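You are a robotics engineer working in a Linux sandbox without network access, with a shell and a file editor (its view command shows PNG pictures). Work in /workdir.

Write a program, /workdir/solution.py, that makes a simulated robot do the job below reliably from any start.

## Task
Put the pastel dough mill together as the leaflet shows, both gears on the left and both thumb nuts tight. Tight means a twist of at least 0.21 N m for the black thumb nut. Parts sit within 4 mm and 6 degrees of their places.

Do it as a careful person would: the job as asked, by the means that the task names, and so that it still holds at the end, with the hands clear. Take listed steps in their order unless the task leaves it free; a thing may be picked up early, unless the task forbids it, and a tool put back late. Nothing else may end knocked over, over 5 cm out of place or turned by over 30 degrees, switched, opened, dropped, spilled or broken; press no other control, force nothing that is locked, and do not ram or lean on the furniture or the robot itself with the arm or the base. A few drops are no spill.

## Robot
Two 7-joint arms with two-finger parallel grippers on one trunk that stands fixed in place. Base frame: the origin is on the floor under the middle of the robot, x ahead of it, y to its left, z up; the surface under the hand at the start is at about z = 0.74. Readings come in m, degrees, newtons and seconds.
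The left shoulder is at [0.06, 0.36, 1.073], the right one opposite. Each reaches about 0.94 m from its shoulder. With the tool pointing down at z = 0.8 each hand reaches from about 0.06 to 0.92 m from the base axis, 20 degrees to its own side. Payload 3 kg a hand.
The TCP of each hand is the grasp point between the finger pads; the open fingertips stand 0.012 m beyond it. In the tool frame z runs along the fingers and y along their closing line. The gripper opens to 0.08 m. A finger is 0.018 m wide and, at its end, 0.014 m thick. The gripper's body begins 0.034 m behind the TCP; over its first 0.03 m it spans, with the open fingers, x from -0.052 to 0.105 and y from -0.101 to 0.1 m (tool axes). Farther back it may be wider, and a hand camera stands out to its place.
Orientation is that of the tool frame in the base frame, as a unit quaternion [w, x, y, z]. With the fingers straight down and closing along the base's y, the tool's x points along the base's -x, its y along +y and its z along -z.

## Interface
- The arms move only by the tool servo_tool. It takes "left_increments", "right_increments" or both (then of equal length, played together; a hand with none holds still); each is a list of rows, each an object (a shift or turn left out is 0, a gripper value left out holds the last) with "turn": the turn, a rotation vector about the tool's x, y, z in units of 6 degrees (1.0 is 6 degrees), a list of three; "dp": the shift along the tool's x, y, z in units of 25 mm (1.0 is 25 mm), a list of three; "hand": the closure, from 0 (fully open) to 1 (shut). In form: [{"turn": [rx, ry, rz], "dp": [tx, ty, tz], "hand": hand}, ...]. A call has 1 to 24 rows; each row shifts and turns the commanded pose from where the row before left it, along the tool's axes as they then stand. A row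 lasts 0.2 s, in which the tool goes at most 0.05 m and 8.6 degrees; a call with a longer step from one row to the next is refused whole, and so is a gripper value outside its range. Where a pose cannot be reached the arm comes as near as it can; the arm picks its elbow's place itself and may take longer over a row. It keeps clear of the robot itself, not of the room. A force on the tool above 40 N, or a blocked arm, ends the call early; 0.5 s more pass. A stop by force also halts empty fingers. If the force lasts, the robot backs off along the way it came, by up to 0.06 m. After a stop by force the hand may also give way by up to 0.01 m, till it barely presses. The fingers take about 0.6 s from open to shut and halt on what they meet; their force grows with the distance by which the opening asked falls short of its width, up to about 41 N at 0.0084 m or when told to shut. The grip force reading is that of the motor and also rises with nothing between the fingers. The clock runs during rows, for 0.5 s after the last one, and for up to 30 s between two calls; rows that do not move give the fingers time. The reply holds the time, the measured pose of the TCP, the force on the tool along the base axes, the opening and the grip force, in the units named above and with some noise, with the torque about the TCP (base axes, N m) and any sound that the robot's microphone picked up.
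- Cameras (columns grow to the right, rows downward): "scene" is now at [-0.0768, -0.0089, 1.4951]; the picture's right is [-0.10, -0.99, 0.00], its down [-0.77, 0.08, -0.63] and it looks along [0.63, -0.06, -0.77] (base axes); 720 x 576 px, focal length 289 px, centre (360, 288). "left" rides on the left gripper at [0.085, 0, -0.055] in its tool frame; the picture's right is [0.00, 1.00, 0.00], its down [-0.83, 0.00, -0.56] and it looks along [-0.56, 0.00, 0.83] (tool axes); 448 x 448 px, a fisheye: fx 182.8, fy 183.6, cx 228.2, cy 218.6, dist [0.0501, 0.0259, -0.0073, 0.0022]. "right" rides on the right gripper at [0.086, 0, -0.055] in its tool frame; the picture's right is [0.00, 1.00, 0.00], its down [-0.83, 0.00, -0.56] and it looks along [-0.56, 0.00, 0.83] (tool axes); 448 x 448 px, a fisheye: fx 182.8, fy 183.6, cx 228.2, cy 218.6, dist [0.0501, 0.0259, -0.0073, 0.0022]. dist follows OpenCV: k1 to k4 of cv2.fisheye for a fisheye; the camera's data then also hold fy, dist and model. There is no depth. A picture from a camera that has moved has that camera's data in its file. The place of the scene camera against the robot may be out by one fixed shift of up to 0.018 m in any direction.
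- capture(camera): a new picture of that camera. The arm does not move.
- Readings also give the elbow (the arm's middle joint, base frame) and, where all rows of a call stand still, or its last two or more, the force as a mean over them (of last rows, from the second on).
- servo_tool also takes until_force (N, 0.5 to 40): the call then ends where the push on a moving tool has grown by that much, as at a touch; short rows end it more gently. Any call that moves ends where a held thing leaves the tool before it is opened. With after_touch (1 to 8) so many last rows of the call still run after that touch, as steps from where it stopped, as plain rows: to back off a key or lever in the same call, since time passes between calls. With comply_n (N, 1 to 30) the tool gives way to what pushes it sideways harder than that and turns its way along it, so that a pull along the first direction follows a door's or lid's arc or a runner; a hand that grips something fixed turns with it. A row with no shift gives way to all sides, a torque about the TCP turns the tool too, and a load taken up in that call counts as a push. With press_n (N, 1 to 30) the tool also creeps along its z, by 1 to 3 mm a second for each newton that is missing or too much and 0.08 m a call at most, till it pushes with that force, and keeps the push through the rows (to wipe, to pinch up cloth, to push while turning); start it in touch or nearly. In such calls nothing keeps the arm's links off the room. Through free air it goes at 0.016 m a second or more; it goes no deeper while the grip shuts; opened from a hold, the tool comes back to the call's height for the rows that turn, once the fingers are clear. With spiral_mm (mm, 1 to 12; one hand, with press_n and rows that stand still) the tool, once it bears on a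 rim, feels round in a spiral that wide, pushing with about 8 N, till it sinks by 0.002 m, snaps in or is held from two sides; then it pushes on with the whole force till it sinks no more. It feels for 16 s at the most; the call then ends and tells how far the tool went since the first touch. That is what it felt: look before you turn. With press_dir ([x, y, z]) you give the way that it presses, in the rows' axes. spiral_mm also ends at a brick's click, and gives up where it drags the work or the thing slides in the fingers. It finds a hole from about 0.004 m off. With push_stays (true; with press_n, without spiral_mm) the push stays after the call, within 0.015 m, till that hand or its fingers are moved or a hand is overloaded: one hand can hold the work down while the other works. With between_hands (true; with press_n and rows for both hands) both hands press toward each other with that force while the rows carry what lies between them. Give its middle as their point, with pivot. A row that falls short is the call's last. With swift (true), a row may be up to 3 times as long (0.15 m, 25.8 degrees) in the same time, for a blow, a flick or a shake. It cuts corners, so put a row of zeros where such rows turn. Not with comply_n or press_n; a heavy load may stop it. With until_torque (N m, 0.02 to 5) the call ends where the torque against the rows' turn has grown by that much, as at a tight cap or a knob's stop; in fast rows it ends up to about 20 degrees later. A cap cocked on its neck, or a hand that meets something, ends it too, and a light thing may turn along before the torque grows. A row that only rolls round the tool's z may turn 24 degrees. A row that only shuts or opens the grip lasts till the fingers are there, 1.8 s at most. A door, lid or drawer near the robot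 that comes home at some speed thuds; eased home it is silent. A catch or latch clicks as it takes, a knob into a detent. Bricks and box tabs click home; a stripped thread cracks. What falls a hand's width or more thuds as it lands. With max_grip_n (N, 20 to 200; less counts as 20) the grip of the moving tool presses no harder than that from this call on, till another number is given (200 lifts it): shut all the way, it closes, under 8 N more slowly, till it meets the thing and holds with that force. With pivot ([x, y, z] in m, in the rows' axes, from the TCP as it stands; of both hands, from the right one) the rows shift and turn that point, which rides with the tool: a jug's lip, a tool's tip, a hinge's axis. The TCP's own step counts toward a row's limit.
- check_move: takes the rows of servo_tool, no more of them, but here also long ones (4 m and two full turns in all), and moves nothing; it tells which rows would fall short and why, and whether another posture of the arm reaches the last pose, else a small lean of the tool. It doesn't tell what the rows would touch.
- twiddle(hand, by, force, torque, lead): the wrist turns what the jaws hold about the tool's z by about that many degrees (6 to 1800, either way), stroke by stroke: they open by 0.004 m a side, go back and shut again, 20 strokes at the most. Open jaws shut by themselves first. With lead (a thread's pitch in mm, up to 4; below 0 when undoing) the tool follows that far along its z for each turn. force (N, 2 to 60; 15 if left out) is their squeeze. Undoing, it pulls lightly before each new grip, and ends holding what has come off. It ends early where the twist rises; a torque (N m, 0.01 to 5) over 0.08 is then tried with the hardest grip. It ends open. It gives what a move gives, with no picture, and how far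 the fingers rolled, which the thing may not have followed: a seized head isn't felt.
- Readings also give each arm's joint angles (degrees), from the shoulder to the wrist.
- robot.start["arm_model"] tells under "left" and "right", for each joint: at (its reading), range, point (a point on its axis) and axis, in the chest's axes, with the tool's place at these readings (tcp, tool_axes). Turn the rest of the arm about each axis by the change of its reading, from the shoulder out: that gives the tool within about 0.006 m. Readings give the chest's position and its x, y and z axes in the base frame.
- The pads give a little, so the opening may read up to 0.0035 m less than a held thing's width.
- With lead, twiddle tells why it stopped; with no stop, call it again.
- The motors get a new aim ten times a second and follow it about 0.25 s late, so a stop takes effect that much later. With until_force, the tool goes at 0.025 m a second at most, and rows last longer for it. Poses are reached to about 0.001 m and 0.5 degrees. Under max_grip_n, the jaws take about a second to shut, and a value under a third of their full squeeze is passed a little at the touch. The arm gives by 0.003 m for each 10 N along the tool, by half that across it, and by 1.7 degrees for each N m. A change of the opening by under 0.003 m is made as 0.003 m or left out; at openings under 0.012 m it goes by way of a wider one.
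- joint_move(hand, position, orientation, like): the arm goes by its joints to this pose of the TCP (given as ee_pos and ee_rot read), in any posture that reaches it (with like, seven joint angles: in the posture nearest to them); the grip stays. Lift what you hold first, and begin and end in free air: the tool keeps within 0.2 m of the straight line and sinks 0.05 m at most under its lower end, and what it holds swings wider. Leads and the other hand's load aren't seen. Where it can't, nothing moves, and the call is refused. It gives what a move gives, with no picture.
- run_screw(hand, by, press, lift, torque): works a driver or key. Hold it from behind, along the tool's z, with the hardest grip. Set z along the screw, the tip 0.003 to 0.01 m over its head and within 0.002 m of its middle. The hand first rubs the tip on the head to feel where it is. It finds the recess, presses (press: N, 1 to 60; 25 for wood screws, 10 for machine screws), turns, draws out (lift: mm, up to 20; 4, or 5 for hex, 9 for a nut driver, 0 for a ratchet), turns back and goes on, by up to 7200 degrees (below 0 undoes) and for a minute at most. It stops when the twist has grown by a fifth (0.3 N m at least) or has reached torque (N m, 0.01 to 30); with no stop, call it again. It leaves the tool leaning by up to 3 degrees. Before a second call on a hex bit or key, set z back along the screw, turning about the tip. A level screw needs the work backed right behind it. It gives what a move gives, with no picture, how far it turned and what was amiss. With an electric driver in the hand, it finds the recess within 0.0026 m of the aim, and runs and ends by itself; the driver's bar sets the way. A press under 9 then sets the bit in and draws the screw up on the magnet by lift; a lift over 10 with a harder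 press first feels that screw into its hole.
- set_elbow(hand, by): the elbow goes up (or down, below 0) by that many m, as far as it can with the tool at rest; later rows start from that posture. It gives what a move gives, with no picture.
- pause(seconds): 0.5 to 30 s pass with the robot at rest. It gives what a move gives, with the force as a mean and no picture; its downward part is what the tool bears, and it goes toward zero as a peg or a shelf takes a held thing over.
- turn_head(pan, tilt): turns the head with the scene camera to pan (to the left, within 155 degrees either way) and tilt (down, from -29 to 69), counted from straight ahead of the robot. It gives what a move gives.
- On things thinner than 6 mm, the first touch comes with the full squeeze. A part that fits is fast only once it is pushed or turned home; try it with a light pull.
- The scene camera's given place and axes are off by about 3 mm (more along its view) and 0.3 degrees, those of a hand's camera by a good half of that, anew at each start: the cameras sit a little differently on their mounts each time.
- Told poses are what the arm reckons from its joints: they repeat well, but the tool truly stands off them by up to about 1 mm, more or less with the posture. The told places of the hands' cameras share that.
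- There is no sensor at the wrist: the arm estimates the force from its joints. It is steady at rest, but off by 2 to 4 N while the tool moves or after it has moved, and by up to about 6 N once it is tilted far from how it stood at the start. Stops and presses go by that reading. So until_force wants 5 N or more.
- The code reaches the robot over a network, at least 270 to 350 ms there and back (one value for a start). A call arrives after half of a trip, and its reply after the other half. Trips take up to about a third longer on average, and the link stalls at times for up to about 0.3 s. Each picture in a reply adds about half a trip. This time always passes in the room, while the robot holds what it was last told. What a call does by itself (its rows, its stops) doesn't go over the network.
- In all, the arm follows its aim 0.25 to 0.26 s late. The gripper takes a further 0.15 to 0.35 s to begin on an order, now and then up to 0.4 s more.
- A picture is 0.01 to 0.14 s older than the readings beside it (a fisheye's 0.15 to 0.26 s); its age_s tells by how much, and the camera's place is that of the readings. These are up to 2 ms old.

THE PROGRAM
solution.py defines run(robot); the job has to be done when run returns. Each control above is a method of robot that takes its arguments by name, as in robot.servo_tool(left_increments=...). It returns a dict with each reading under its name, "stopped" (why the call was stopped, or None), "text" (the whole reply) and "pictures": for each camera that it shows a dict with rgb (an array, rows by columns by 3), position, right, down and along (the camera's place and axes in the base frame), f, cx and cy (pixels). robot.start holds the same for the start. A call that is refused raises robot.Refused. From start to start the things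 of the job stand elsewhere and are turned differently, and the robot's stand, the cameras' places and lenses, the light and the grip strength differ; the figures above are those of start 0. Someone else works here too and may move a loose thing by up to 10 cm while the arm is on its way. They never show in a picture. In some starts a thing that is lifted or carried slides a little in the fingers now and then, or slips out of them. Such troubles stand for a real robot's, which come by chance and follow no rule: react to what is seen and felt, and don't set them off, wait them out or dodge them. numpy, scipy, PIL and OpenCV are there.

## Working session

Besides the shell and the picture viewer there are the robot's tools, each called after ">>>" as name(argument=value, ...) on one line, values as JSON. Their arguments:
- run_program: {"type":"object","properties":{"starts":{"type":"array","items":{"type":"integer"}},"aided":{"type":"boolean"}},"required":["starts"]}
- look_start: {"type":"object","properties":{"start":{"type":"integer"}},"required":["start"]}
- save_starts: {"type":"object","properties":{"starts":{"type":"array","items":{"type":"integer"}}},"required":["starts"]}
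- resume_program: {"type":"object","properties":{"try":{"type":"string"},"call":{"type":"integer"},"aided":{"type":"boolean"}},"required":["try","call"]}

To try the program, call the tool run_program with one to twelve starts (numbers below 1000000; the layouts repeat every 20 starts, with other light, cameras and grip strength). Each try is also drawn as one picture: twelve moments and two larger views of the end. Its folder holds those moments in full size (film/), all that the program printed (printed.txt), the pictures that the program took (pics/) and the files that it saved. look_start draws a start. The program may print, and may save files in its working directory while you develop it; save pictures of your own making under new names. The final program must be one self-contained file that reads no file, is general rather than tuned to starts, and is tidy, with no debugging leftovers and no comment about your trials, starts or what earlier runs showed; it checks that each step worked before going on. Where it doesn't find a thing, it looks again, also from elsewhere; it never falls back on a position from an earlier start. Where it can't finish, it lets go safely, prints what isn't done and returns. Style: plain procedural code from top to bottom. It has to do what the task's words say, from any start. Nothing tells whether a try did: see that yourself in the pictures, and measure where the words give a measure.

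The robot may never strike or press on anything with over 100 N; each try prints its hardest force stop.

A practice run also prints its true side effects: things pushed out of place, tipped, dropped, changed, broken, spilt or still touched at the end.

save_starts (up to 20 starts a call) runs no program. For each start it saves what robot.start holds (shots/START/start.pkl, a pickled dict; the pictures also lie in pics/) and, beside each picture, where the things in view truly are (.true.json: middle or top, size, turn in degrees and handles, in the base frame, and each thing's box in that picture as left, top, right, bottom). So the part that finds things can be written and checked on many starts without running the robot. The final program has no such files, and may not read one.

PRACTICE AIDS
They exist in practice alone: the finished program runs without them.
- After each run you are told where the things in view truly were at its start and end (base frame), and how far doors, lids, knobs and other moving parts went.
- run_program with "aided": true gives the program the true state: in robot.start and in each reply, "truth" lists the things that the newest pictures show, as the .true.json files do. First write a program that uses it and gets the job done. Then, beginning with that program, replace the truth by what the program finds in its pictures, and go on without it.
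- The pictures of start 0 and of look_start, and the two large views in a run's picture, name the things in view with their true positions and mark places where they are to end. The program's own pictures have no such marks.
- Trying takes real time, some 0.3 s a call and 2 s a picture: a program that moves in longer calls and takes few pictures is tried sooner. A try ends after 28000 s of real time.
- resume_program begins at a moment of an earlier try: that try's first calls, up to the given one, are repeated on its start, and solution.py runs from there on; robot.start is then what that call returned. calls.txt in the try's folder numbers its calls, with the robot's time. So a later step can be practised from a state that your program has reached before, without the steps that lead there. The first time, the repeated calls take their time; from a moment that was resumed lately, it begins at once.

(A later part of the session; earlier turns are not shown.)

```bash
cd /workdir && cat src/a_shapes.py src/b_pictures.py
```

```text
"""Puts the pastel dough mill together in the order of its leaflet.

Lengths are in mm and angles in degrees. Poses are 4 x 4 matrices in the robot's base frame, with z counted
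from the table top. Things are found by matching their shapes to the pictures of the two hand cameras.
"""
from contextlib import suppress
from functools import lru_cache
from itertools import product
from types import SimpleNamespace

import cv2
import numpy as np
from scipy.spatial.transform import Rotation

TABLE = np.array([0.0, 0.0, 740.0])
X, Y, Z = np.eye(3)
NUT_PITCH, FIRST_TURN, LAST_TURN = 1.25, 54, 45
TIGHT_TWIST, STOP_TWIST, NUT_GRIP = 0.21, 0.3, 30
S = SimpleNamespace()


# ---------------------------------------------------------------- poses

def shift(x=0.0, y=0.0, z=0.0):
    T = np.eye(4)
    T[:3, 3] = x, y, z
    return T


def turn(vector):
    """The turn about a vector by as many degrees as it is long."""
    T = np.eye(4)
    T[:3, :3] = cv2.Rodrigues(np.radians(np.array(vector, float)))[0]
    return T


def turn_of(T):
    return np.degrees(Rotation.from_matrix(T[:3, :3]).as_rotvec())


def inv(T):
    return np.linalg.inv(T)


def carry(T, points):
    return points @ T[:3, :3].T + T[:3, 3]


def norm(v):
    return np.linalg.norm(v, axis=-1)


def angle(a, b):
    return np.degrees(np.arccos(np.clip(a @ b / norm(a) / norm(b), -1, 1)))


DOWN = turn(180 * Y)


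# ---------------------------------------------------------------- shapes

GREEN, RED, GOLD, BLACK, PALE, WOOD, STEEL, BARE, HOLE, SPACE = range(10)
SIGNS = list(product((-1, 1), repeat=2))


def box(colour, xs, ys, zs):
    """A solid is (colour, the axis about which it is round, its low corner, its high corner)."""
    spans = np.array([sorted(s) if np.ndim(s) else (-s, s) for s in (xs, ys, zs)], float)
    return colour, None, spans[:, 0], spans[:, 1]


def rod(colour, axis, span, radius, centre=(0, 0)):
    spans = [(c - radius, c + radius) for c in centre]
    spans.insert(axis, span)
    return (colour, axis) + box(colour, *spans)[2:]


def block(colour, height, bridge):
    return ([box(colour, 6.5, 10.5, bridge)]
            + [box(colour, (6.5 * s, 12.5 * s), 10.5, (0, height)) for s in (-1, 1)]
            + [box(colour, (12.5 * s, 18 * s), (7.5 * t, 10.5 * t), (0, height)) for s, t in SIGNS])


def roller(end):
    return [rod(STEEL, 0, (-61, 61), 20), rod(STEEL, 0, (-90, end), 6), rod(BLACK, 0, (-99, -90), 20)]


SHAPES = {
    'frame': [box(GREEN, 62, 115, (0, 8)), box(GOLD, (-61, -57.5), 45, (8, 24))]
    + [box(GREEN, (13.5 * s, 31.5 * s), (68.5 * t, 81.5 * t), (8, 128)) for s, t in SIGNS]
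    + [box(GREEN, 13.5, (68.5 * s, 81.5 * s), (8, 40)) for s in (-1, 1)]
    + [box(SPACE, *spans, (8, 11)) for s in (-1, 1) for spans in (((29 * s, 31 * s), 58), (31, (56 * s, 58 * s)))]
    + [rod(STEEL, 2, (128, 144.5), 3.7, (-22 * s, 75 * s)) for s in (-1, 1)]
    + [rod(STEEL, 2, (8, 9), 3.6, (51.3 * s, 104.7 * t)) for s, t in SIGNS],
    'leaflet': [box(PALE, 210, (0, 298), (-1, 0))]
    + [box(SPACE, 212, (13 * k, 298 - 29 * k), (-25 * k - 25, -25 * k - 1)) for k in range(7)],
    'roller rest': [box(WOOD, (69 * s, 81 * s), 62, (0, 34)) for s in (-1, 1)]
    + [box(WOOD, 69, (32 * s, 48 * s), (0, 8)) for s in (-1, 1)]
    + [box(WOOD, (69 * s, 81 * s), (y * t, (y + 9) * t), (34, 43)) for s, t in SIGNS for y in (24, 47)],
    'plate rest': [box(WOOD, (34 * s, 46 * s), 40, (0, 14)) for s in (-1, 1)] + [box(WOOD, 34, 12, (0, 4))],
    'flour pan': [box(PALE, 55, 28, (0, 1))] + [box(PALE, 55, (25 * s, 28 * s), (1, 22)) for s in (-1, 1)]
    + [box(PALE, (52 * s, 55 * s), 25, (1, 22)) for s in (-1, 1)],
    'bottom bearing': block(GOLD, 22, (0, 15.5)),
    'spacer block': block(PALE, 42, (6.5, 35.5)),
    'top bearing': block(RED, 22, (6.5, 22)) + [rod(RED, 2, (22, 43), 7)],
    'plain roller': roller(87),
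    'hand wheel roller': roller(96) + [rod(RED, 0, (96, 103.5), 34.5), rod(SPACE, 0, (103.5, 134), 29)],
    'top plate': [box(GREEN, 92, 29, (0, 8))]
    + [rod(HOLE, 2, (0, 8), 8.7, (75 * s, 0)) for s in (-1, 1)]
    + [rod(HOLE, 2, (0, 8), 4.5, (75 * s, 22 * s)) for s in (-1, 1)],
    'thumb nut': [rod(BLACK, 2, (0, 12), 10.5), rod(BLACK, 2, (12, 25), 15.4), rod(HOLE, 2, (0, 25), 4)],
}
ROLLERS = ('plain roller', 'hand wheel roller')
BLOCKS = ('bottom bearing', 'spacer block', 'top bearing')
PALM = [box(SPACE, 22, 101.5, (-70, -34)), box(SPACE, 32, 104, (-105, -70)), box(SPACE, (-52, -22), 16, (-80, -34))]
WRIST = [box(SPACE, (77, 108), 12, (-80, -60)), box(SPACE, (84, 103), 12, (-60, -50)),
         box(SPACE, (30, 77), 4, (-97, -71)), rod(SPACE, 2, (-130, -100), 46), rod(SPACE, 2, (-260, -130), 56)]
WRIST_JOINT = rod(SPACE, 1, (-60, 130), 52, (88, -207))


def fingers(opening):
    steps = ((0, 14, 12, -6), (0, 20, -6, -16), (4, 27, -16, -34))
    return [box(SPACE, 9, ((opening / 2 + a) * s, (opening / 2 + b) * s), (z0, z1))
            for a, b, z0, z1 in steps for s in (-1, 1)]


def seen_solids(kind):
    return [s for s in SHAPES[kind] if s[0] < HOLE]


def inside(solids, points):
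    found = np.zeros(len(points), bool)
    for _, axis, lo, hi in solids:
        u = (2 * points - lo - hi) / (hi - lo)
        found |= (np.abs(u).max(1) < 1) & (axis is None or (u * u).sum(1) - u[:, axis] ** 2 < 1)
    return found


def crossing(solid, start, way, slack=0.0):
    """At which multiples of way the lines from start enter and leave a solid."""
    _, axis, lo, hi = solid
    half = ((hi - lo) / 2 - slack).astype(way.dtype)
    start = (start - (lo + hi) / 2).astype(way.dtype)
    enter, leave = -np.inf, np.inf
    for k in range(3) if axis is None else (axis,):
        rate = 1 / (way[..., k] + 1e-9)
        middle, reach = -start[..., k] * rate, half[k] * np.abs(rate)
        enter, leave = np.maximum(enter, middle - reach), np.minimum(leave, middle + reach)
    if axis is not None:
        i, j = (axis + 1) % 3, (axis + 2) % 3
        square = way[..., i] ** 2 + way[..., j] ** 2 + 1e-12
        middle = -(start[..., i] * way[..., i] + start[..., j] * way[..., j]) / square
        gap = middle ** 2 - (start[..., i] ** 2 + start[..., j] ** 2 - half[i] ** 2) / square
        reach = np.sign(gap) * np.sqrt(np.abs(gap))
        enter, leave = np.maximum(enter, middle - reach), np.minimum(leave, middle + reach)
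    return enter, leave


def skin(solid, step):
    """Points all over the surface of a solid."""
    _, axis, lo, hi = solid
    lines = [np.linspace(-1, 1, int(np.ceil(size / step)) + 1) for size in hi - lo]
    u = np.vstack([np.stack(np.meshgrid(*[(-1, 1) if i == k else lines[i] for i in range(3)]), -1).reshape(-1, 3)
                   for k in range(3)])
    if axis is not None:
        across = np.arange(3) != axis
        u[:, across] /= np.maximum(norm(u[:, across]), 1)[:, None]
    return (lo + hi) / 2 + np.unique(u, axis=0) * (hi - lo) / 2


@lru_cache(None)
def cloud(kind, step):
    return np.vstack([skin(s, step * (3 if kind == 'leaflet' else 1)) for s in SHAPES[kind] if s[0] != HOLE])


@lru_cache(None)
def middle(kind):
    points = np.vstack([s[2:] for s in seen_solids(kind)])
    return (points.min(0) + points.max(0)) / 2


@lru_cache(None)
def extent(kind):
    return norm(np.ptp(np.vstack([s[2:] for s in seen_solids(kind)]), axis=0))


@lru_cache(None)
def creases(kind):
    """Points 1 mm apart along the sharp edges of a shape, each with the direction of its edge."""
    found = []
    for colour, axis, lo, hi in SHAPES[kind]:
        for k in () if colour == SPACE else range(3) if axis is None else (axis,):
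            way, a, b = np.roll(np.eye(3), -k, 0)
            centre, half = (lo + hi) / 2, (hi - lo) / 2
            if axis is None:
                for s, t in SIGNS:
                    points = centre + half * (s * a + t * b) + np.outer(np.arange(0.7 - half[k], half[k] - 0.5), way)
                    filled = sum(inside(seen_solids(kind), points + 0.15 * (i * a + j * b)) for i, j in SIGNS)
                    found += [np.r_[p, way] for p in points[filled % 2 == 1]]
            else:
                radius = half @ a
                for s, t in product((-1, 1), np.arange(0, 2 * np.pi, 1 / radius)):
                    out = np.cos(t) * a + np.sin(t) * b
                    point = centre + s * half * way + radius * out
                    if colour != HOLE or s > 0 or kind == 'thumb nut':
                        found.append(np.r_[point, np.cross(way, out)])
    return np.array(found)


def outline(kind, eye, stride):
    """The edge points of a shape that an eye sees, with their directions, in the shape's own frame."""
    found = [creases(kind)[::stride]]
    for _, axis, lo, hi in seen_solids(kind):
        if axis is not None:
            way, a, b = np.roll(np.eye(3), -axis, 0)
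            centre, half = (lo + hi) / 2, (hi - lo) / 2
            u, v = (eye - centre) @ a, (eye - centre) @ b
            along = np.outer(np.arange(0.7 - half[axis], half[axis] - 0.5, stride), way)
            for s in (-1, 1):
                t = np.arctan2(v, u) + s * np.arccos(min(1, half @ a / np.hypot(u, v)))
                points = centre + along + half @ a * (np.cos(t) * a + np.sin(t) * b)
                found.append(np.c_[points, np.tile(way, (len(points), 1))])
    found = np.vstack(found)
    clear = np.ones(len(found), bool)
    for solid in seen_solids(kind):
        enter, leave = crossing(solid, found[:, :3], eye - found[:, :3], 0.08)
        clear &= leave <= np.maximum(enter, 0)
    return found[clear, :3], found[clear, 3:]


# ---------------------------------------------------------------- pictures

FAR = 1e4


def grid(centre, reach, step, heights=(0,)):
    lines = [np.arange(c - r, c + r + 1e-6, step) for c, r in zip(centre, np.broadcast_to(reach, 2))]
    return np.stack(np.meshgrid(*lines, heights), -1).reshape(-1, 3).astype(float)


def bend(lens, theta):
    return theta * np.polyval(np.r_[lens['dist'][::-1], 1].astype(theta.dtype), theta * theta)


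def pixel_rays(lens):
    rows, cols = np.indices(lens['rgb'].shape[:2])
    x, y = (cols - lens['cx']) / lens['f'], (rows - lens['cy']) / lens['fy']
    radius = np.hypot(x, y) + 1e-9
    thetas = np.linspace(0, 1.6, 800)
    theta = np.interp(radius, bend(lens, thetas), thetas)
    return np.dstack([np.sin(theta) * x / radius, np.sin(theta) * y / radius, np.cos(theta)]).astype(np.float32)


def camera(view):
    return view['tool'] @ S.mount[view['hand']]


def project(view, points):
    """The pixels of points and their distances from the camera."""
    lens = view['lens']
    q = carry(inv(camera(view)).astype(points.dtype), points)
    radius = np.hypot(q[..., 0], q[..., 1]) + 1e-6
    scale = bend(lens, np.minimum(np.arctan2(radius, q[..., 2]), 1.6)) / radius
    pixels = np.stack([lens['f'] * scale * q[..., 0] + lens['cx'], lens['fy'] * scale * q[..., 1] + lens['cy']], -1)
    return pixels, np.hypot(radius, q[..., 2])


def lookup(image, pixels):
    cols = np.clip(pixels[..., 0] + 0.5, 0, image.shape[1] - 1).astype(np.int32)
    rows = np.clip(pixels[..., 1] + 0.5, 0, image.shape[0] - 1).astype(np.int32)
    return image[rows, cols]


def render(view, solids, T):
    """For each pixel the distance to the solids at pose T, and their colour there."""
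    depth = np.full(view['rays'].shape[:2], FAR, np.float32)
    colours = np.full(depth.shape, -1, np.int8)
    eye = inv(T) @ camera(view)
    lattice = np.array(list(product(np.linspace(0, 1, 4), repeat=3)))
    for solid in solids:
        pixels = project(view, carry(T, solid[2] + lattice * (solid[3] - solid[2])))[0]
        pad = 2 + 0.05 * np.ptp(pixels, axis=0)
        (x0, y0), (x1, y1) = np.maximum([pixels.min(0) - pad, pixels.max(0) + pad], 0).astype(int)
        window = np.s_[y0:y1, x0:x1]
        enter, leave = crossing(solid, eye[:3, 3], view['rays'][window] @ eye[:3, :3].T.astype(np.float32))
        hit = (enter < leave) & (enter > 0) & (enter < depth[window])
        depth[window][hit], colours[window][hit] = enter[hit], solid[0]
    return depth, colours


def grow(image, pixels):
    return cv2.dilate(image, cv2.getStructuringElement(cv2.MORPH_ELLIPSE, (2 * pixels + 1,) * 2))


def band(value, *corners):
    """Rises from 0 to 1 between the first two corners, and falls again between the last two."""
    return np.interp(value, corners, (0, 1, 1, 0)).astype(np.float32)


def colour_maps(view):
    """How much each pixel looks like each colour, judged against the table top as this camera sees it."""
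    tone = np.log(cv2.GaussianBlur(view['rgb'], (0, 0), 0.5) + 6)
    if view['hand'] not in S.table_tone:
        pixels, distance = project(view, grid((550, 0), (170, 520), 10))
        S.table_tone[view['hand']] = np.median(lookup(tone, pixels)[distance < lookup(view['free'], pixels)], axis=0)
    tone -= S.table_tone[view['hand']]
    tone = np.dstack([tone.mean(2), tone[..., 0] - tone[..., 1], tone[..., 1] - tone[..., 2]])
    near_table = (tone[..., 0] > -0.6) & (np.abs(tone[..., 1]) < 0.06) & (np.abs(tone[..., 2]) < 0.065)
    sums = np.dstack([tone, np.ones_like(tone[..., 0])]) * (near_table & (view['free'] == FAR))[..., None]
    sums = cv2.resize(cv2.GaussianBlur(sums[::4, ::4], (0, 0), 6), tone.shape[1::-1])
    light, red, yellow = np.moveaxis(tone - sums[..., :3] / (sums[..., 3:] + 0.03), -1, 0)
    grey = band(red, -0.22, -0.12, 0.08, 0.18)
    bare = band(red, -0.08, -0.04, 0.04, 0.08) * band(yellow, -0.06, -0.03, 0.05, 0.1)
    bare *= band(light, -0.7, -0.4, 0.2, 0.4)
    return np.dstack([
        band(red, -9, -8, -0.26, -0.12),
        band(red, 0.3, 0.48, 8, 9),
        band(yellow, 0.25, 0.4, 8, 9) * band(red, -0.15, 0, 0.4, 0.55),
        band(light, -9, -8, -0.6, -0.3) * grey * band(yellow + 0.15 * light, -9, -8, -0.13, -0.07),
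        band(yellow, -9, -8, -0.06, -0.02) * grey * band(light, -1.0, -0.6, 8, 9),
        band(red, 0.05, 0.12, 0.3, 0.42) * band(yellow, 0.03, 0.1, 0.36, 0.5),
        1 - bare,
        bare])


def told_pose(picture):
    T = shift(*(np.array(picture['position']) * 1000 - TABLE))
    T[:3, :3] = Rotation.from_matrix(np.c_[picture['right'], picture['down'], picture['along']]).as_matrix()
    return T


def make_view(hand, picture, tool, opening):
    """A picture with the pose of its hand, with how far each pixel sees past that hand, and with its colours."""
    if hand not in S.rays:
        S.rays[hand] = pixel_rays(picture)
    rgb = cv2.GaussianBlur(picture['rgb'].astype(np.float32), (0, 0), 0.5)
    view = dict(hand=hand, lens=picture, tool=tool, rays=S.rays[hand], rgb=rgb)
    depth = render(view, PALM + fingers(opening), tool)[0]
    depth[view['rays'][..., 2] < 0.43] = depth[[0, -1]] = depth[:, [0, -1]] = 0
    view['free'] = -grow(-depth, 3)
    view['colours'] = colour_maps(view)
    return view


def among(views, things):
    """Copies of the views in which these things hide what is behind them and account for their own colours."""
    views = [dict(view, free=view['free'].copy(), colours=view['colours'].copy()) for view in views]
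    for view, thing in product(views, things):
        depth, colours = render(view, seen_solids(thing.kind), thing.pose)
        view['free'] = np.minimum(view['free'], -grow(-depth, 8 if thing.kind == 'leaflet' else 1))
        for colour in np.unique(colours[depth < FAR]):
            view['colours'][grow((colours == colour).astype(np.uint8), 2) > 0, colour] = np.nan
        depth = np.minimum(depth, render(view, [s for s in SHAPES[thing.kind] if s[0] == SPACE], thing.pose)[0])
        rows, cols = np.nonzero(grow((depth < FAR).astype(np.uint8), 2))
        shiny = (PALE, BLACK) * (thing.kind in ('flour pan',) + ROLLERS)
        taken = range(BARE) if thing.kind == 'leaflet' else (STEEL,) + shiny
        view['colours'][rows[:, None], cols[:, None], taken] = np.nan
    return views


def agreement(views, points, colours):
    """How well the views show these colours at these points; where they hardly show a point, a third."""
    total = weight = 0
    for view in views:
        pixels, distance = project(view, points.astype(np.float32))
        cols, rows = np.moveaxis(np.clip(pixels + 0.5, 0, len(view['free']) - 1).astype(np.int32), -1, 0)
        value = view['colours'][rows, cols, colours]
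        share = ((distance < view['free'][rows, cols] + 3) & (value >= 0)) / distance ** 2
        total, weight = total + share * np.nan_to_num(value), weight + share
    return (total + 1e-6 / 3) / (weight + 1e-6)


def find_table(views):
    """The outline of the table top."""
    spots = grid((600, 0), (500, 800), 5)
    bare = agreement(views, spots, BARE).reshape(321, 201) > 0.65
    bare = cv2.morphologyEx(bare.astype(np.uint8), cv2.MORPH_OPEN, np.ones((5, 5)))
    _, patches, sizes, _ = cv2.connectedComponentsWithStats(bare)
    large = (patches > 0) & (sizes[patches, cv2.CC_STAT_AREA] > 1500)
    return cv2.approxPolyDP(cv2.convexHull(spots[large.ravel(), :2].astype(np.float32)), 4, True)[:, 0]


def on_table(points, margin=0.0):
    sides = np.roll(S.table, -1, 0) - S.table
    inward = sides[:, ::-1] * (-1, 1) / norm(sides)[:, None]
    return (points[..., :2] @ inward.T - (S.table * inward).sum(1)).min(-1) > margin


def blank_surroundings(view):
    """Takes the colours of floor and walls out of a view."""
    eye = camera(view)
    ways = view['rays'] @ eye[:3, :3].T
    off = ~on_table(eye[:3, 3] + ways * (eye[2, 3] / np.maximum(-ways[..., 2:], 1e-3)), 3)
    return dict(view, colours=np.where(off[..., None], np.nan, view['colours']))
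```

```bash
cd /workdir && cat src/c_matching.py src/e_moving.py
```

```text
# ---------------------------------------------------------------- matching shapes to pictures

LOOSE = (20, 20, 20, 20, 20, 20)
LEVEL = (20, 20, 0.5, 0.02, 0.02, 20)
FLAT = (20, 20, 0.05, 0.02, 0.02, 20)


def edge_points(view, kind, T):
    """The edge points of a shape in a view: places, pixels, normals, and pixels per mm along the normals."""
    eye = camera(view)[:3, 3]
    stride = max(1.5 * norm(eye - carry(T, middle(kind))) / view['lens']['f'], len(creases(kind)) / 1500, 1)
    points, ways = outline(kind, carry(inv(T), eye), round(stride))
    points, ways = carry(T, points), ways @ T[:3, :3].T
    pixels, distance = project(view, points)
    seen = distance < lookup(view['free'], pixels) + 1
    points, ways, pixels = points[seen], ways[seen], pixels[seen]
    slopes = (project(view, points[:, None] + 0.1 * np.eye(3))[0] - pixels[:, None]) * 10
    along = np.einsum('nk,nkd->nd', ways, slopes)
    normals = along[:, ::-1] * (-1, 1) / (norm(along)[:, None] + 1e-9)
    return points, pixels, normals, np.einsum('nkd,nd->nk', slopes, normals)


def edge_profiles(view, pixels, normals, reach):
    """Steps along the normals, and at each step how steep an edge of the picture lies there and just where."""
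    steps = np.arange(-reach - 0.75, reach + 0.76, 0.25)
    profile = np.zeros((len(pixels), len(steps), 3), np.float32)
    for aside in (-0.7, 0.7) if len(pixels) else ():
        at = (pixels + aside * normals[:, ::-1] * (-1, 1))[:, None] + steps[:, None] * normals[:, None]
        profile += cv2.remap(view['rgb'], at.astype(np.float32), None, cv2.INTER_CUBIC) / 2
    slope = norm(profile[:, 4:] - profile[:, :-4])
    before, here, after = slope[:, :-2], slope[:, 1:-1], slope[:, 2:]
    between = np.clip(0.5 * (before - after) / np.minimum(before + after - 2 * here, -1e-6), -1, 1)
    return here * ((here >= before) & (here > after)), steps[3:-3] + 0.25 * between


def clarity(slope):
    return np.clip((slope - 2.5) / 7, 0, 1)


def nearest_edges(view, pixels, normals, reach):
    """How far along each normal the picture has an edge, and how clear that edge is, from 0 to 1."""
    slopes, offsets = edge_profiles(view, pixels, normals, reach)
    best = np.arange(len(pixels)), (np.sqrt(slopes) * np.exp(-0.5 * (offsets / (0.6 * reach)) ** 2)).argmax(1)
    return offsets[best], clarity(slopes[best])


def edge_matches(view, pixels, normals):
    offset, clear = nearest_edges(view, pixels, normals, 1.5)
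    return clear * np.exp(-(offset / 0.8) ** 2)


def pixel_rates(points, slopes, about):
    """How far edge points move in the picture for each mm along and each degree about the axes of a pose."""
    return np.c_[slopes @ about[:3, :3], np.radians(np.cross(points - about[:3, 3], slopes) @ about[:3, :3])]


def nudged(T, step, about):
    return about @ shift(*step[:3]) @ turn(step[3:6]) @ inv(about) @ T


def spun(T, centre, yaw):
    return nudged(T, yaw * np.eye(6)[5], shift(*centre))


def sweep(kind, T, views, spans, about=None):
    """Tries all small moves within spans, along and about the axes of about. Takes the one that meets most edges."""
    about = shift(*carry(T, middle(kind))) if about is None else about
    moves = np.array(list(product(*[np.linspace(-span, span, 15) if span else [0] for span in spans])), np.float32)
    merit = -norm(moves / (np.array(spans) + 1e-9))
    for view in views:
        points, pixels, normals, slopes = (a[::1 + len(a) // 300] for a in edge_points(view, kind, T))
        if len(points) > 10:
            offsets = moves @ pixel_rates(points, slopes, about).T.astype(np.float32)
            reach = min(np.ceil(np.abs(offsets).max()) + 2, 30)
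            edges = np.sqrt(np.clip(edge_profiles(view, pixels, normals, reach)[0] - 2.5, 0, 25) / 25)
            edges = cv2.filter2D(edges, -1, np.exp(-np.linspace(-2, 2, 17) ** 2 * 150 / (50 + reach ** 2))[None])
            columns = np.clip((offsets + reach) * 4 + 0.5, 0, edges.shape[1] - 1).astype(np.int32)
            merit = merit + np.minimum(edges, 1)[np.arange(len(points)), columns].sum(1)
    return nudged(T, moves[merit.argmax()].astype(float), about)


def fit(kind, T, views, spread, reaches=(3, 2, 1.5, 1.5), about=None, mounts=False):
    """Moves a shape till its edges lie on those in the views. spread tells how far it may shift along and turn
    about the axes of the pose about. With mounts, the cameras' seats on the hands are corrected too."""
    about = shift(*carry(T, middle(kind))) if about is None else about
    firmness = 1 / np.r_[spread, [2, 2, 2, 0.3, 0.3, 0.3] * 2] ** 2
    moved = np.zeros(18)
    for reach in reaches:
        matrix, pull = np.diag(firmness), -firmness * moved
        for view in views:
            points, pixels, normals, slopes = edge_points(view, kind, T)
            offset, clear = nearest_edges(view, pixels, normals, reach)
            seat = -pixel_rates(points, slopes, camera(view)) * mounts
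            left = view['hand'] == 'left'
            rates = np.c_[pixel_rates(points, slopes, about), seat * left, seat * (not left)]
            weighted = rates.T * clear / (1 + (offset / (0.3 * reach)) ** 2)
            matrix, pull = matrix + weighted @ rates, pull + weighted @ offset
        step = np.linalg.solve(matrix, pull)
        moved += step
        T = nudged(T, step, about)
        for hand, k in (('left', 6), ('right', 12)) if mounts else ():
            S.mount[hand] = S.mount[hand] @ shift(*step[k:k + 3]) @ turn(step[k + 3:k + 6])
    return T


def grades(kind, T, views):
    """How well a shape at T matches the views, each from 0 to 1: its colours, its edges, the edges seen on it."""
    sums = np.zeros((4, 2))
    for view in views:
        depth, colours = render(view, seen_solids(kind), T)
        x, y, w, h = cv2.boundingRect((depth < view['free']).astype(np.uint8))
        if w < 2 or h < 2:
            continue
        corner = np.maximum((x - 5, y - 5), 0)
        window = np.s_[corner[1]:y + h + 5, corner[0]:x + w + 5]
        depth, colours, free, maps = depth[window], colours[window], view['free'][window], view['colours'][window]
        for colour in np.unique(colours[depth < free]):
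            mask = ((depth < free) & (colours == colour)).astype(np.uint8)
            rim = (grow(mask, 4) > grow(mask, 1)) & (depth == FAR) & (free > grow(depth * mask, 4))
            for k, values in enumerate((maps[..., colour][mask > 0], maps[..., colour][rim])):
                sums[k] += np.array([np.nansum(values), np.sum(values >= 0)]) * (0.1 if colour == STEEL else 1)
        _, pixels, normals, _ = edge_points(view, kind, T)
        sums[2] += np.sum(edge_matches(view, pixels, normals)), len(pixels)
        drawn = np.zeros(depth.shape, np.uint8)
        drawn[tuple(lookup(np.dstack(np.indices(depth.shape)), pixels - corner).T)] = 1
        slope = np.hypot(*[norm(cv2.Sobel(view['rgb'][window], -1, i, 1 - i)) / 8 for i in (0, 1)])
        slope = np.clip(slope - 2.5, 0, 12) * grow((depth < free).astype(np.uint8), 1)
        sums[3] += np.sum(slope * cv2.dilate(drawn, np.ones((3, 3)))), np.sum(slope)
    on, around, edges, explained = sums[:, 0] / (sums[:, 1] + (20, 5, 10, 200))
    return np.array([on - around, edges, explained])


def grade(kind, T, views):
    return grades(kind, T, views) @ (0.4, 0.45, 0.15)


@lru_cache(None)
def marks(kind):
    """Some points just under the surface of a shape for each of its colours, the most telling colour first."""
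    if kind == 'leaflet':
        foot = np.r_[np.linspace(-204, 204, 16), [-204, 204] * 4][:, None] * X
        return {PALE: foot + 5 * Y, BARE: np.r_[foot[:16] + (0, -10, 8), foot[16:] * 1.09]}
    found = {}
    for colour, axis, lo, hi in sorted(seen_solids(kind), key=lambda solid: solid[0]):
        inset = np.minimum((hi - lo) * 0.3, 2)
        found.setdefault(colour, []).append(skin((colour, axis, lo + inset, hi - inset), 3))
    chosen = {}
    for colour, groups in found.items():
        points = np.vstack(groups)
        gaps, chosen[colour] = norm(points - points.mean(0)), []
        for _ in range(48 // len(found)):
            chosen[colour].append(points[gaps.argmax()])
            gaps = np.minimum(gaps, norm(points - chosen[colour][-1]))
    return {colour: np.array(points) for colour, points in chosen.items()}


def resting(kind, T):
    """The pose T moved up or down till the shape stands on the table."""
    return shift(z=-carry(T, cloud(kind, 4.0))[:, 2].min()) @ T


@lru_cache(None)
def ways_to_lie(kind, fallen):
    """The poses in which a thing can lie, apart from its yaw and its place on the table."""
    on_end, on_side, on_head = turn(90 * Y), turn(90 * X), turn(180 * Y)
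    turns = {'bottom bearing': [on_end, on_side, on_head],
             'spacer block': [on_end, on_side],
             'top bearing': [on_end, on_side, turn(125 * Y), turn(100 * X), on_head],
             'thumb nut': [on_side, turn(68 * X), on_head],
             'flour pan': [on_end, on_side, on_head]}.get(kind, []) * fallen
    if kind == 'leaflet':
        return [shift(z=5) @ turn(61 * X)]
    return [resting(kind, T) for T in [turn(-4.3 * (kind == 'hand wheel roller') * Y)] + turns]


def ways_to_be_propped(kind, fallen):
    """The poses in which a long part can lie on its rest, or with one end or one side on something."""
    heights = {'top plate': [14], 'plain roller': [40], 'hand wheel roller': [40]}.get(kind, [])
    tilts = {'top plate': [7 * Y, 14 * X], 'flour pan': [10 * Y, 22 * Y, 14 * X, 28 * X, 44 * X]}.get(kind, [])
    tilts += [7 * Y, -11 * Y, 16 * Y, -20 * Y] * (kind in ROLLERS)
    return [shift(z=height) for height in heights] + [resting(kind, turn(tilt)) for tilt in tilts * fallen]


def colour_merit(kind, views, poses):
    """For an array of poses, how well the colours in the views agree with a shape there."""
    groups = marks(kind)
    points = np.vstack(list(groups.values()))
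    placed = points @ np.swapaxes(poses[..., :3, :3], -1, -2) + poses[..., None, :3, 3]
    seen = agreement(views, placed, np.repeat(list(groups), len(points) // len(groups)))
    return seen.reshape(seen.shape[:-1] + (len(groups), -1)).mean(-1).prod(-1)


def climb(kind, views, T, size):
    """Slides and turns a shape to where its colours agree best."""
    for step in (12, 8, 6, 4, 4, 3, 2, 2, 1, 1)[3 * (size < 100):]:
        centre = shift(*carry(T, middle(kind)))
        turned = [centre @ turn(yaw * step * 60 / size * Z) @ inv(centre) @ T for yaw in (0, -1, 1, -2, 2)]
        poses = np.array([shift(x * step, y * step) @ A for x, y, A in product((0, -1, 1), (0, -1, 1), turned)])
        T = poses[colour_merit(kind, views, poses).argmax()]
    return T


def guesses(kind, views, spots, fallen, count):
    """The likeliest poses of a thing by its colours alone. spots are places on which it may lie."""
    colour, anchor = next((c, (p.min(0) + p.max(0)) / 2) for c, p in marks(kind).items())
    size = extent(kind)
    yaws = {'frame': np.arange(-24, 25, 4), 'leaflet': np.arange(-130, -49, 5)}
    yaws = yaws.get(kind, np.arange(0, 360, 6 if size > 100 else 20))
    found = []
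    for lying in ways_to_lie(kind, fallen) + ways_to_be_propped(kind, fallen):
        lying = shift(*-carry(lying, anchor)[:2]) @ lying
        likely = agreement(views, spots + carry(lying, anchor), colour)
        if kind == 'leaflet':
            likely *= agreement(views, spots - 20 * X, BARE) > 0.5
        places = spots[likely > max(0.35, 0.5 * likely.max())]
        if not len(places):
            continue
        places = places[np.random.default_rng(0).permutation(len(places))[:1000 if kind == 'frame' else 250]]
        poses = np.array([shift(*place) for place in places])[:, None] @ [turn(yaw * Z) @ lying for yaw in yaws]
        poses, kept = poses.reshape(-1, 4, 4), []
        for T in poses[np.argsort(-colour_merit(kind, views, poses))[:200]]:
            if len(kept) < count and all(apart(kind, T, other) > 0.15 * size for other in kept):
                kept.append(T)
        found += [climb(kind, views, T, size) for T in kept]
    merits = [colour_merit(kind, views, T) for T in found]
    return [T for T, merit in zip(found, merits) if merit > 0.7 * max(merits)]


def alike(kind):
    """The turns of a shape that leave it as it was."""
    if kind == 'thumb nut':
        return [turn(yaw * Z) for yaw in range(0, 360, 15)]
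    if kind in ('frame', 'leaflet') + ROLLERS:
        return [np.eye(4)]
    turns = [np.eye(4), turn(180 * Z)]
    return turns + [T @ shift(z=42) @ turn(180 * X) for T in turns if kind == 'spacer block']


def apart(kind, A, B):
    """How far the points of a shape at pose A lie from their like at pose B."""
    points = np.vstack(list(marks(kind).values()))
    if kind in ROLLERS:
        points = points * X
    return min(norm(carry(A @ T, points) - carry(B, points)).max() for T in alike(kind))


def settle(kind, T, views):
    """Fits a shape that lies on something level, from up to some mm off."""
    T = sweep(kind, T, views, (9, 9, 0, 0, 0, min(20, 1200 / extent(kind))))
    return fit(kind, T, views, FLAT)


def best_match(kind, poses, views):
    """The grade and the pose of the best fit that starts from one of these poses. A slant has to be clearly better."""
    if not poses:
        return 0, None
    T = max([settle(kind, T, views) for T in poses],
            key=lambda T: grade(kind, T, views) - 0.05 * (extent(kind) > 100 and np.abs(T[2, :3]).max() < 0.995))
    if kind == 'frame':
        return grade(kind, T, views), T
    level = fit(kind, T, views, LEVEL, (1.5, 1.5))
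    tipped = fit(kind, T, views, LOOSE, (4, 3, 2, 2, 1.5, 1.5))
    if grade(kind, tipped, views) > grade(kind, level, views) + (0 if kind in ROLLERS else 0.05):
        level = tipped
    return grade(kind, level, views), level


def leaning_match(kind, T, views):
    """The grade and the pose of the best fit near T, for a part that may lean on something at any slant."""
    mark, spread = grade(kind, T, views), np.repeat([min(extent(kind) / 15, 6), min(1200 / extent(kind), 15)], 3)
    for step in np.random.default_rng(len(views)).normal(0, spread, (80, 6)):
        pose = fit(kind, nudged(T, step, shift(*carry(T, middle(kind)))), views, LOOSE, (8, 6, 4, 3, 2, 1.5))
        mark, T = max((mark, T), (grade(kind, pose, views), pose), key=lambda match: match[0])
    return mark, T


def floor_evidence(T, views):
    """Above 0 if the edges of the pan's floor show where its pose T would have them, below 0 if they don't."""
    total = 0
    for view in views:
        points, pixels, normals, _ = edge_points(view, 'flour pan', T)
        floor = (np.abs(carry(inv(T), points) - Z) < (53, 26, 0.2)).all(1)
        total += np.sum(edge_matches(view, pixels[floor], normals[floor]) - 0.36)
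    return total


def right_way_round(kind, T, views):
    """The pan has much the same outline whichever way it faces, so its floor has to tell."""
    if kind != 'flour pan' or not S.mishap:
        return T
    poses = T, fit(kind, T @ shift(z=22) @ turn(180 * X), views, LOOSE)
    return max(poses, key=lambda pose: floor_evidence(pose, views))


# ---------------------------------------------------------------- moving the arms

SIDE = {'left': 1, 'right': -1}
OTHER = {'left': 'right', 'right': 'left'}
MAP_CORNER, MAP_CELL, MAP_SIZE = np.array([0.0, -900.0]), 1.5, (800, 1200)
MOST_STRAIN, UTMOST_STRAIN = 5, 8


class Setback(Exception):
    """A step did not go as planned."""


def tool(hand):
    T = shift(*(np.array(S.read[hand + '_ee_pos']) * 1000 - TABLE))
    T[:3, :3] = Rotation.from_quat(np.roll(S.read[hand + '_ee_rot'], -1)).as_matrix()
    return T


def opening(hand):
    return S.read[hand + '_width'] * 1000


def call(name, **arguments):
    """Calls one of the robot's controls, keeps its readings and notices when the held part is gone."""
    try:
        reply = getattr(S.robot, name)(**arguments)
    except S.robot.Refused as refusal:
        raise Setback('a call was refused: %s' % refusal)
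    S.read.update(reply)
    part = S.held
    if part and ('left the tool' in (reply.get('stopped') or '') or opening(part.hand) < part.width - 5):
        part.pose, S.held, S.mishap = tool(part.hand) @ part.grip, None, True
        S.missing.append(part)
        raise Setback('the %s slipped out of the fingers' % part.kind)
    return reply


def look(hand):
    return make_view(hand, call('capture', camera=hand)['pictures'][hand], tool(hand), opening(hand))


def set_opening(hand, width, **options):
    """Opens or shuts the fingers. Tells whether that went without a stop."""
    S.shut[hand] = width == 0
    rows = [{'hand': float(np.clip(1 - width / 80, 0, 1))}]
    return not call('servo_tool', **{hand + '_increments': rows}, **options)['stopped']


def rows_through(poses):
    steps = [inv(A) @ B for A, B in zip(poses, poses[1:])]
    return [{'dp': (T[:3, 3] / 25).tolist(), 'turn': (turn_of(T) / 6).tolist()} for T in steps]


def line(A, B, stride, swing):
    """Poses from A to B, at most stride mm and swing degrees apart."""
    way, spin = B[:3, 3] - A[:3, 3], turn_of(inv(A) @ B)
    count = max(1, int(np.ceil(max(norm(way) / stride, norm(spin) / swing))))
    return [shift(*way * k / count) @ A @ turn(spin * k / count) for k in range(1, count + 1)]


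def follow(hand, poses, **options):
    """Takes the hand through the poses. Tells whether it got to the last one."""
    poses = [tool(hand)] + poses
    for k in range(0, len(poses) - 1, 24):
        stopped = call('servo_tool', **{hand + '_increments': rows_through(poses[k:k + 25])}, **options)['stopped']
        miss = inv(poses[k:k + 25][-1]) @ tool(hand)
        if stopped or norm(miss[:3, 3]) > 10 or norm(turn_of(miss)) > 3:
            return False
    return True


def ease(hand, goal, stride=5.0):
    """Moves straight and slowly, and stops at a touch. Tells whether the hand got there."""
    return follow(hand, line(tool(hand), goal, stride, 2), until_force=9)


def map_cells(points):
    cells = np.clip((points[..., :2] - MAP_CORNER) / MAP_CELL, 0, np.array(MAP_SIZE) - 1).astype(np.int32)
    return cells[..., 0], cells[..., 1]


def height_map(things, margin):
    """The height of the highest thing within margin of each place on the table."""
    heights = np.zeros(MAP_SIZE, np.float32)
    for thing in things:
        points = carry(thing.pose, cloud(thing.kind, 2.0))
        np.maximum.at(heights, map_cells(points), points[:, 2] + 12 * (thing.kind == 'leaflet'))
    return grow(heights, max(1, round(margin / MAP_CELL)))


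def headroom(heights, points):
    return (points[:, 2] - heights[map_cells(points)]).min()


@lru_cache(None)
def hand_points(width):
    return np.vstack([skin(solid, 4) for solid in fingers(width)] + [skin(solid, 6) for solid in PALM + WRIST[:3]]
                     + [skin(solid, 12) for solid in WRIST[3:]])


@lru_cache(None)
def joint_points(play):
    return np.vstack([carry(turn(swivel * Z), skin(WRIST_JOINT, 13)) for swivel in range(-play, play + 1, 30)])


def arm_points(hand, T, width):
    """Points all over the hand at pose T and on the wrist joint behind it. That joint stands toward the elbow,
    with some play, as the arm picks the elbow's place itself."""
    wrist = carry(T, -207 * Z)
    back = np.r_[0.55 * ((60, 360 * SIDE[hand]) - wrist[:2]), 500 - wrist[2]] @ T[:3, :3]
    joint = T @ turn(np.degrees(np.arctan2(back[1], back[0])) * Z)
    return np.vstack([carry(T, hand_points(round(width))), carry(joint, joint_points(30 if T[2, 2] < -0.88 else 60))])


def polar(hand, T):
    """A tool pose as distance and bearing from the shoulder, roll from the middle of its range, height and lean."""
    x, y = T[:2, 3] - (60, 360 * SIDE[hand])
    bearing = np.degrees(np.arctan2(y, x))
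    axis = np.array([T[1, 2], -T[0, 2], 0])
    lean = axis / (norm(axis) + 1e-12) * angle(-Z, T[:3, 2])
    level = turn(-lean) @ T
    roll = np.degrees(np.arctan2(-level[1, 0], -level[0, 0])) - bearing + 45 * SIDE[hand]
    return np.r_[np.hypot(x, y), bearing, (roll + 180) % 360 - 180, T[2, 3], lean[:2]]


def from_polar(hand, radius, bearing, roll, z, lean_x=0.0, lean_y=0.0):
    x, y = radius * np.cos(np.radians(bearing)), radius * np.sin(np.radians(bearing))
    yaw = bearing + roll - 45 * SIDE[hand]
    return shift(60 + x, 360 * SIDE[hand] + y, z) @ turn((lean_x, lean_y, 0)) @ turn(yaw * Z) @ DOWN


def strain(hand, T):
    """How awkward a tool pose is for an arm: too far out, too close in, too far across the body, too near the end
    of the wrist's roll, or like one on the way to which the arm was held up."""
    radius, bearing, roll = polar(hand, T @ shift(z=-207))[:3]
    excess = np.array([radius - 690, 400 - radius, -bearing * SIDE[hand] - 55, abs(roll) - 120]) / (40, 45, 10, 16)
    barred = any(arm == hand and norm(B[:2, 3] - T[:2, 3]) < 90 and np.trace(B[:3, :3].T @ T[:3, :3]) > 2.5
                 for arm, B in S.barred)
    return np.sum(np.maximum(excess, 0) ** 2) + UTMOST_STRAIN * barred


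def arc(hand, A, B, stride, swing):
    """Poses from A to B that swing round the shoulder and keep the wrist within its range."""
    a, b = polar(hand, A), polar(hand, B)
    d = b - a
    length = norm(np.r_[d[0], np.radians(d[1]) * max(a[0], b[0]), d[3]])
    count = max(1, int(np.ceil(max(length / stride, np.hypot(d[1] + d[2], norm(d[4:])) / swing))))
    return [from_polar(hand, *(a + d * k / count)) for k in range(1, count + 1)]


def paced(poses, stride, swing):
    """Rows along a finely divided path, which speed up and slow down gently and let the arm come to rest."""
    fine = [poses[0]] + [T for A, B in zip(poses, poses[1:]) for T in line(A, B, 1.5, 0.5)]
    work = np.cumsum([0] + [max(norm(B[:3, 3] - A[:3, 3]) / stride, norm(turn_of(inv(A) @ B)) / swing)
                            for A, B in zip(fine, fine[1:])])
    pace = np.ones(int(np.ceil(work[-1])) + 1)
    pace[[0, -1]] = 0.5
    marks = np.searchsorted(work, np.cumsum(pace) / pace.sum() * work[-1] - 1e-9)
    return [fine[min(k, len(fine) - 1)] for k in marks] + [fine[-1]] * 3


def travel(hand, goal):
    """Takes the hand over everything on the way, to a pose or to a safe height above it. A load goes so high that
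    the fingers would pass over it if it fell."""
    load = S.held if S.held and S.held.hand == hand else None
    heights = np.maximum(height_map(S.things, 14), 0 if load else 70)
    path = [tool(hand)] + arc(hand, tool(hand), goal, 10, 5)
    need = []
    for T in path:
        points = arm_points(hand, T, opening(hand))
        if load:
            fall = shift(z=-24 if load.kind in ROLLERS else -12)
            points = np.vstack([points, carry(fall @ T @ load.grip, cloud(load.kind, 4.0))])
        need.append(max(T[2, 3] + 16 - headroom(heights, points), 0 if load else T[2, 3]))
    order = np.arange(len(need))
    need = np.minimum(np.maximum.accumulate(need), np.maximum.accumulate(need[::-1])[::-1])
    need[0] = max(need[0], path[0][2, 3])
    need = (need - 14 * np.maximum(np.abs(order - order[:, None]) - 1, 0)).max(1)
    route = [path[0]] + [shift(z=z - T[2, 3]) @ T for z, T in zip(need, path)]
    if not follow(hand, paced(route, *((22, 6) if load else (38, 7.8)))):
        S.barred.append((hand, goal))
        raise Setback('the %s arm was held up on its way' % hand)


def within_reach(hand, poses):
    """Whether the arm can go through these poses in turn."""
    poses = [tool(hand)] + poses
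    path = poses[:1] + [T for A, B in zip(poses, poses[1:]) for T in arc(hand, A, B, 250, 70)]
    try:
        return 'every row is in reach' in S.robot.check_move(**{hand + '_increments': rows_through(path)})['text']
    except S.robot.Refused:
        return False


def park(hand):
    goal = shift(400, 620 * SIDE[hand], 350) @ DOWN
    if norm(tool(hand)[:3, 3] - goal[:3, 3]) > 30:
        travel(hand, goal)


def untwist(hand):
    """Brings an arm whose elbow has wandered far round back into a posture like its first."""
    if abs(S.read[hand + '_joint angles'][2]) > 55:
        park(hand)
        pose = dict(position=S.read[hand + '_ee_pos'], orientation=S.read[hand + '_ee_rot'])
        with suppress(Setback):
            call('joint_move', hand=hand, like=S.robot.start[hand + '_joint angles'], **pose)


def look_from(hand, T):
    park(OTHER[hand])
    travel(hand, T)
    return look(hand)
```

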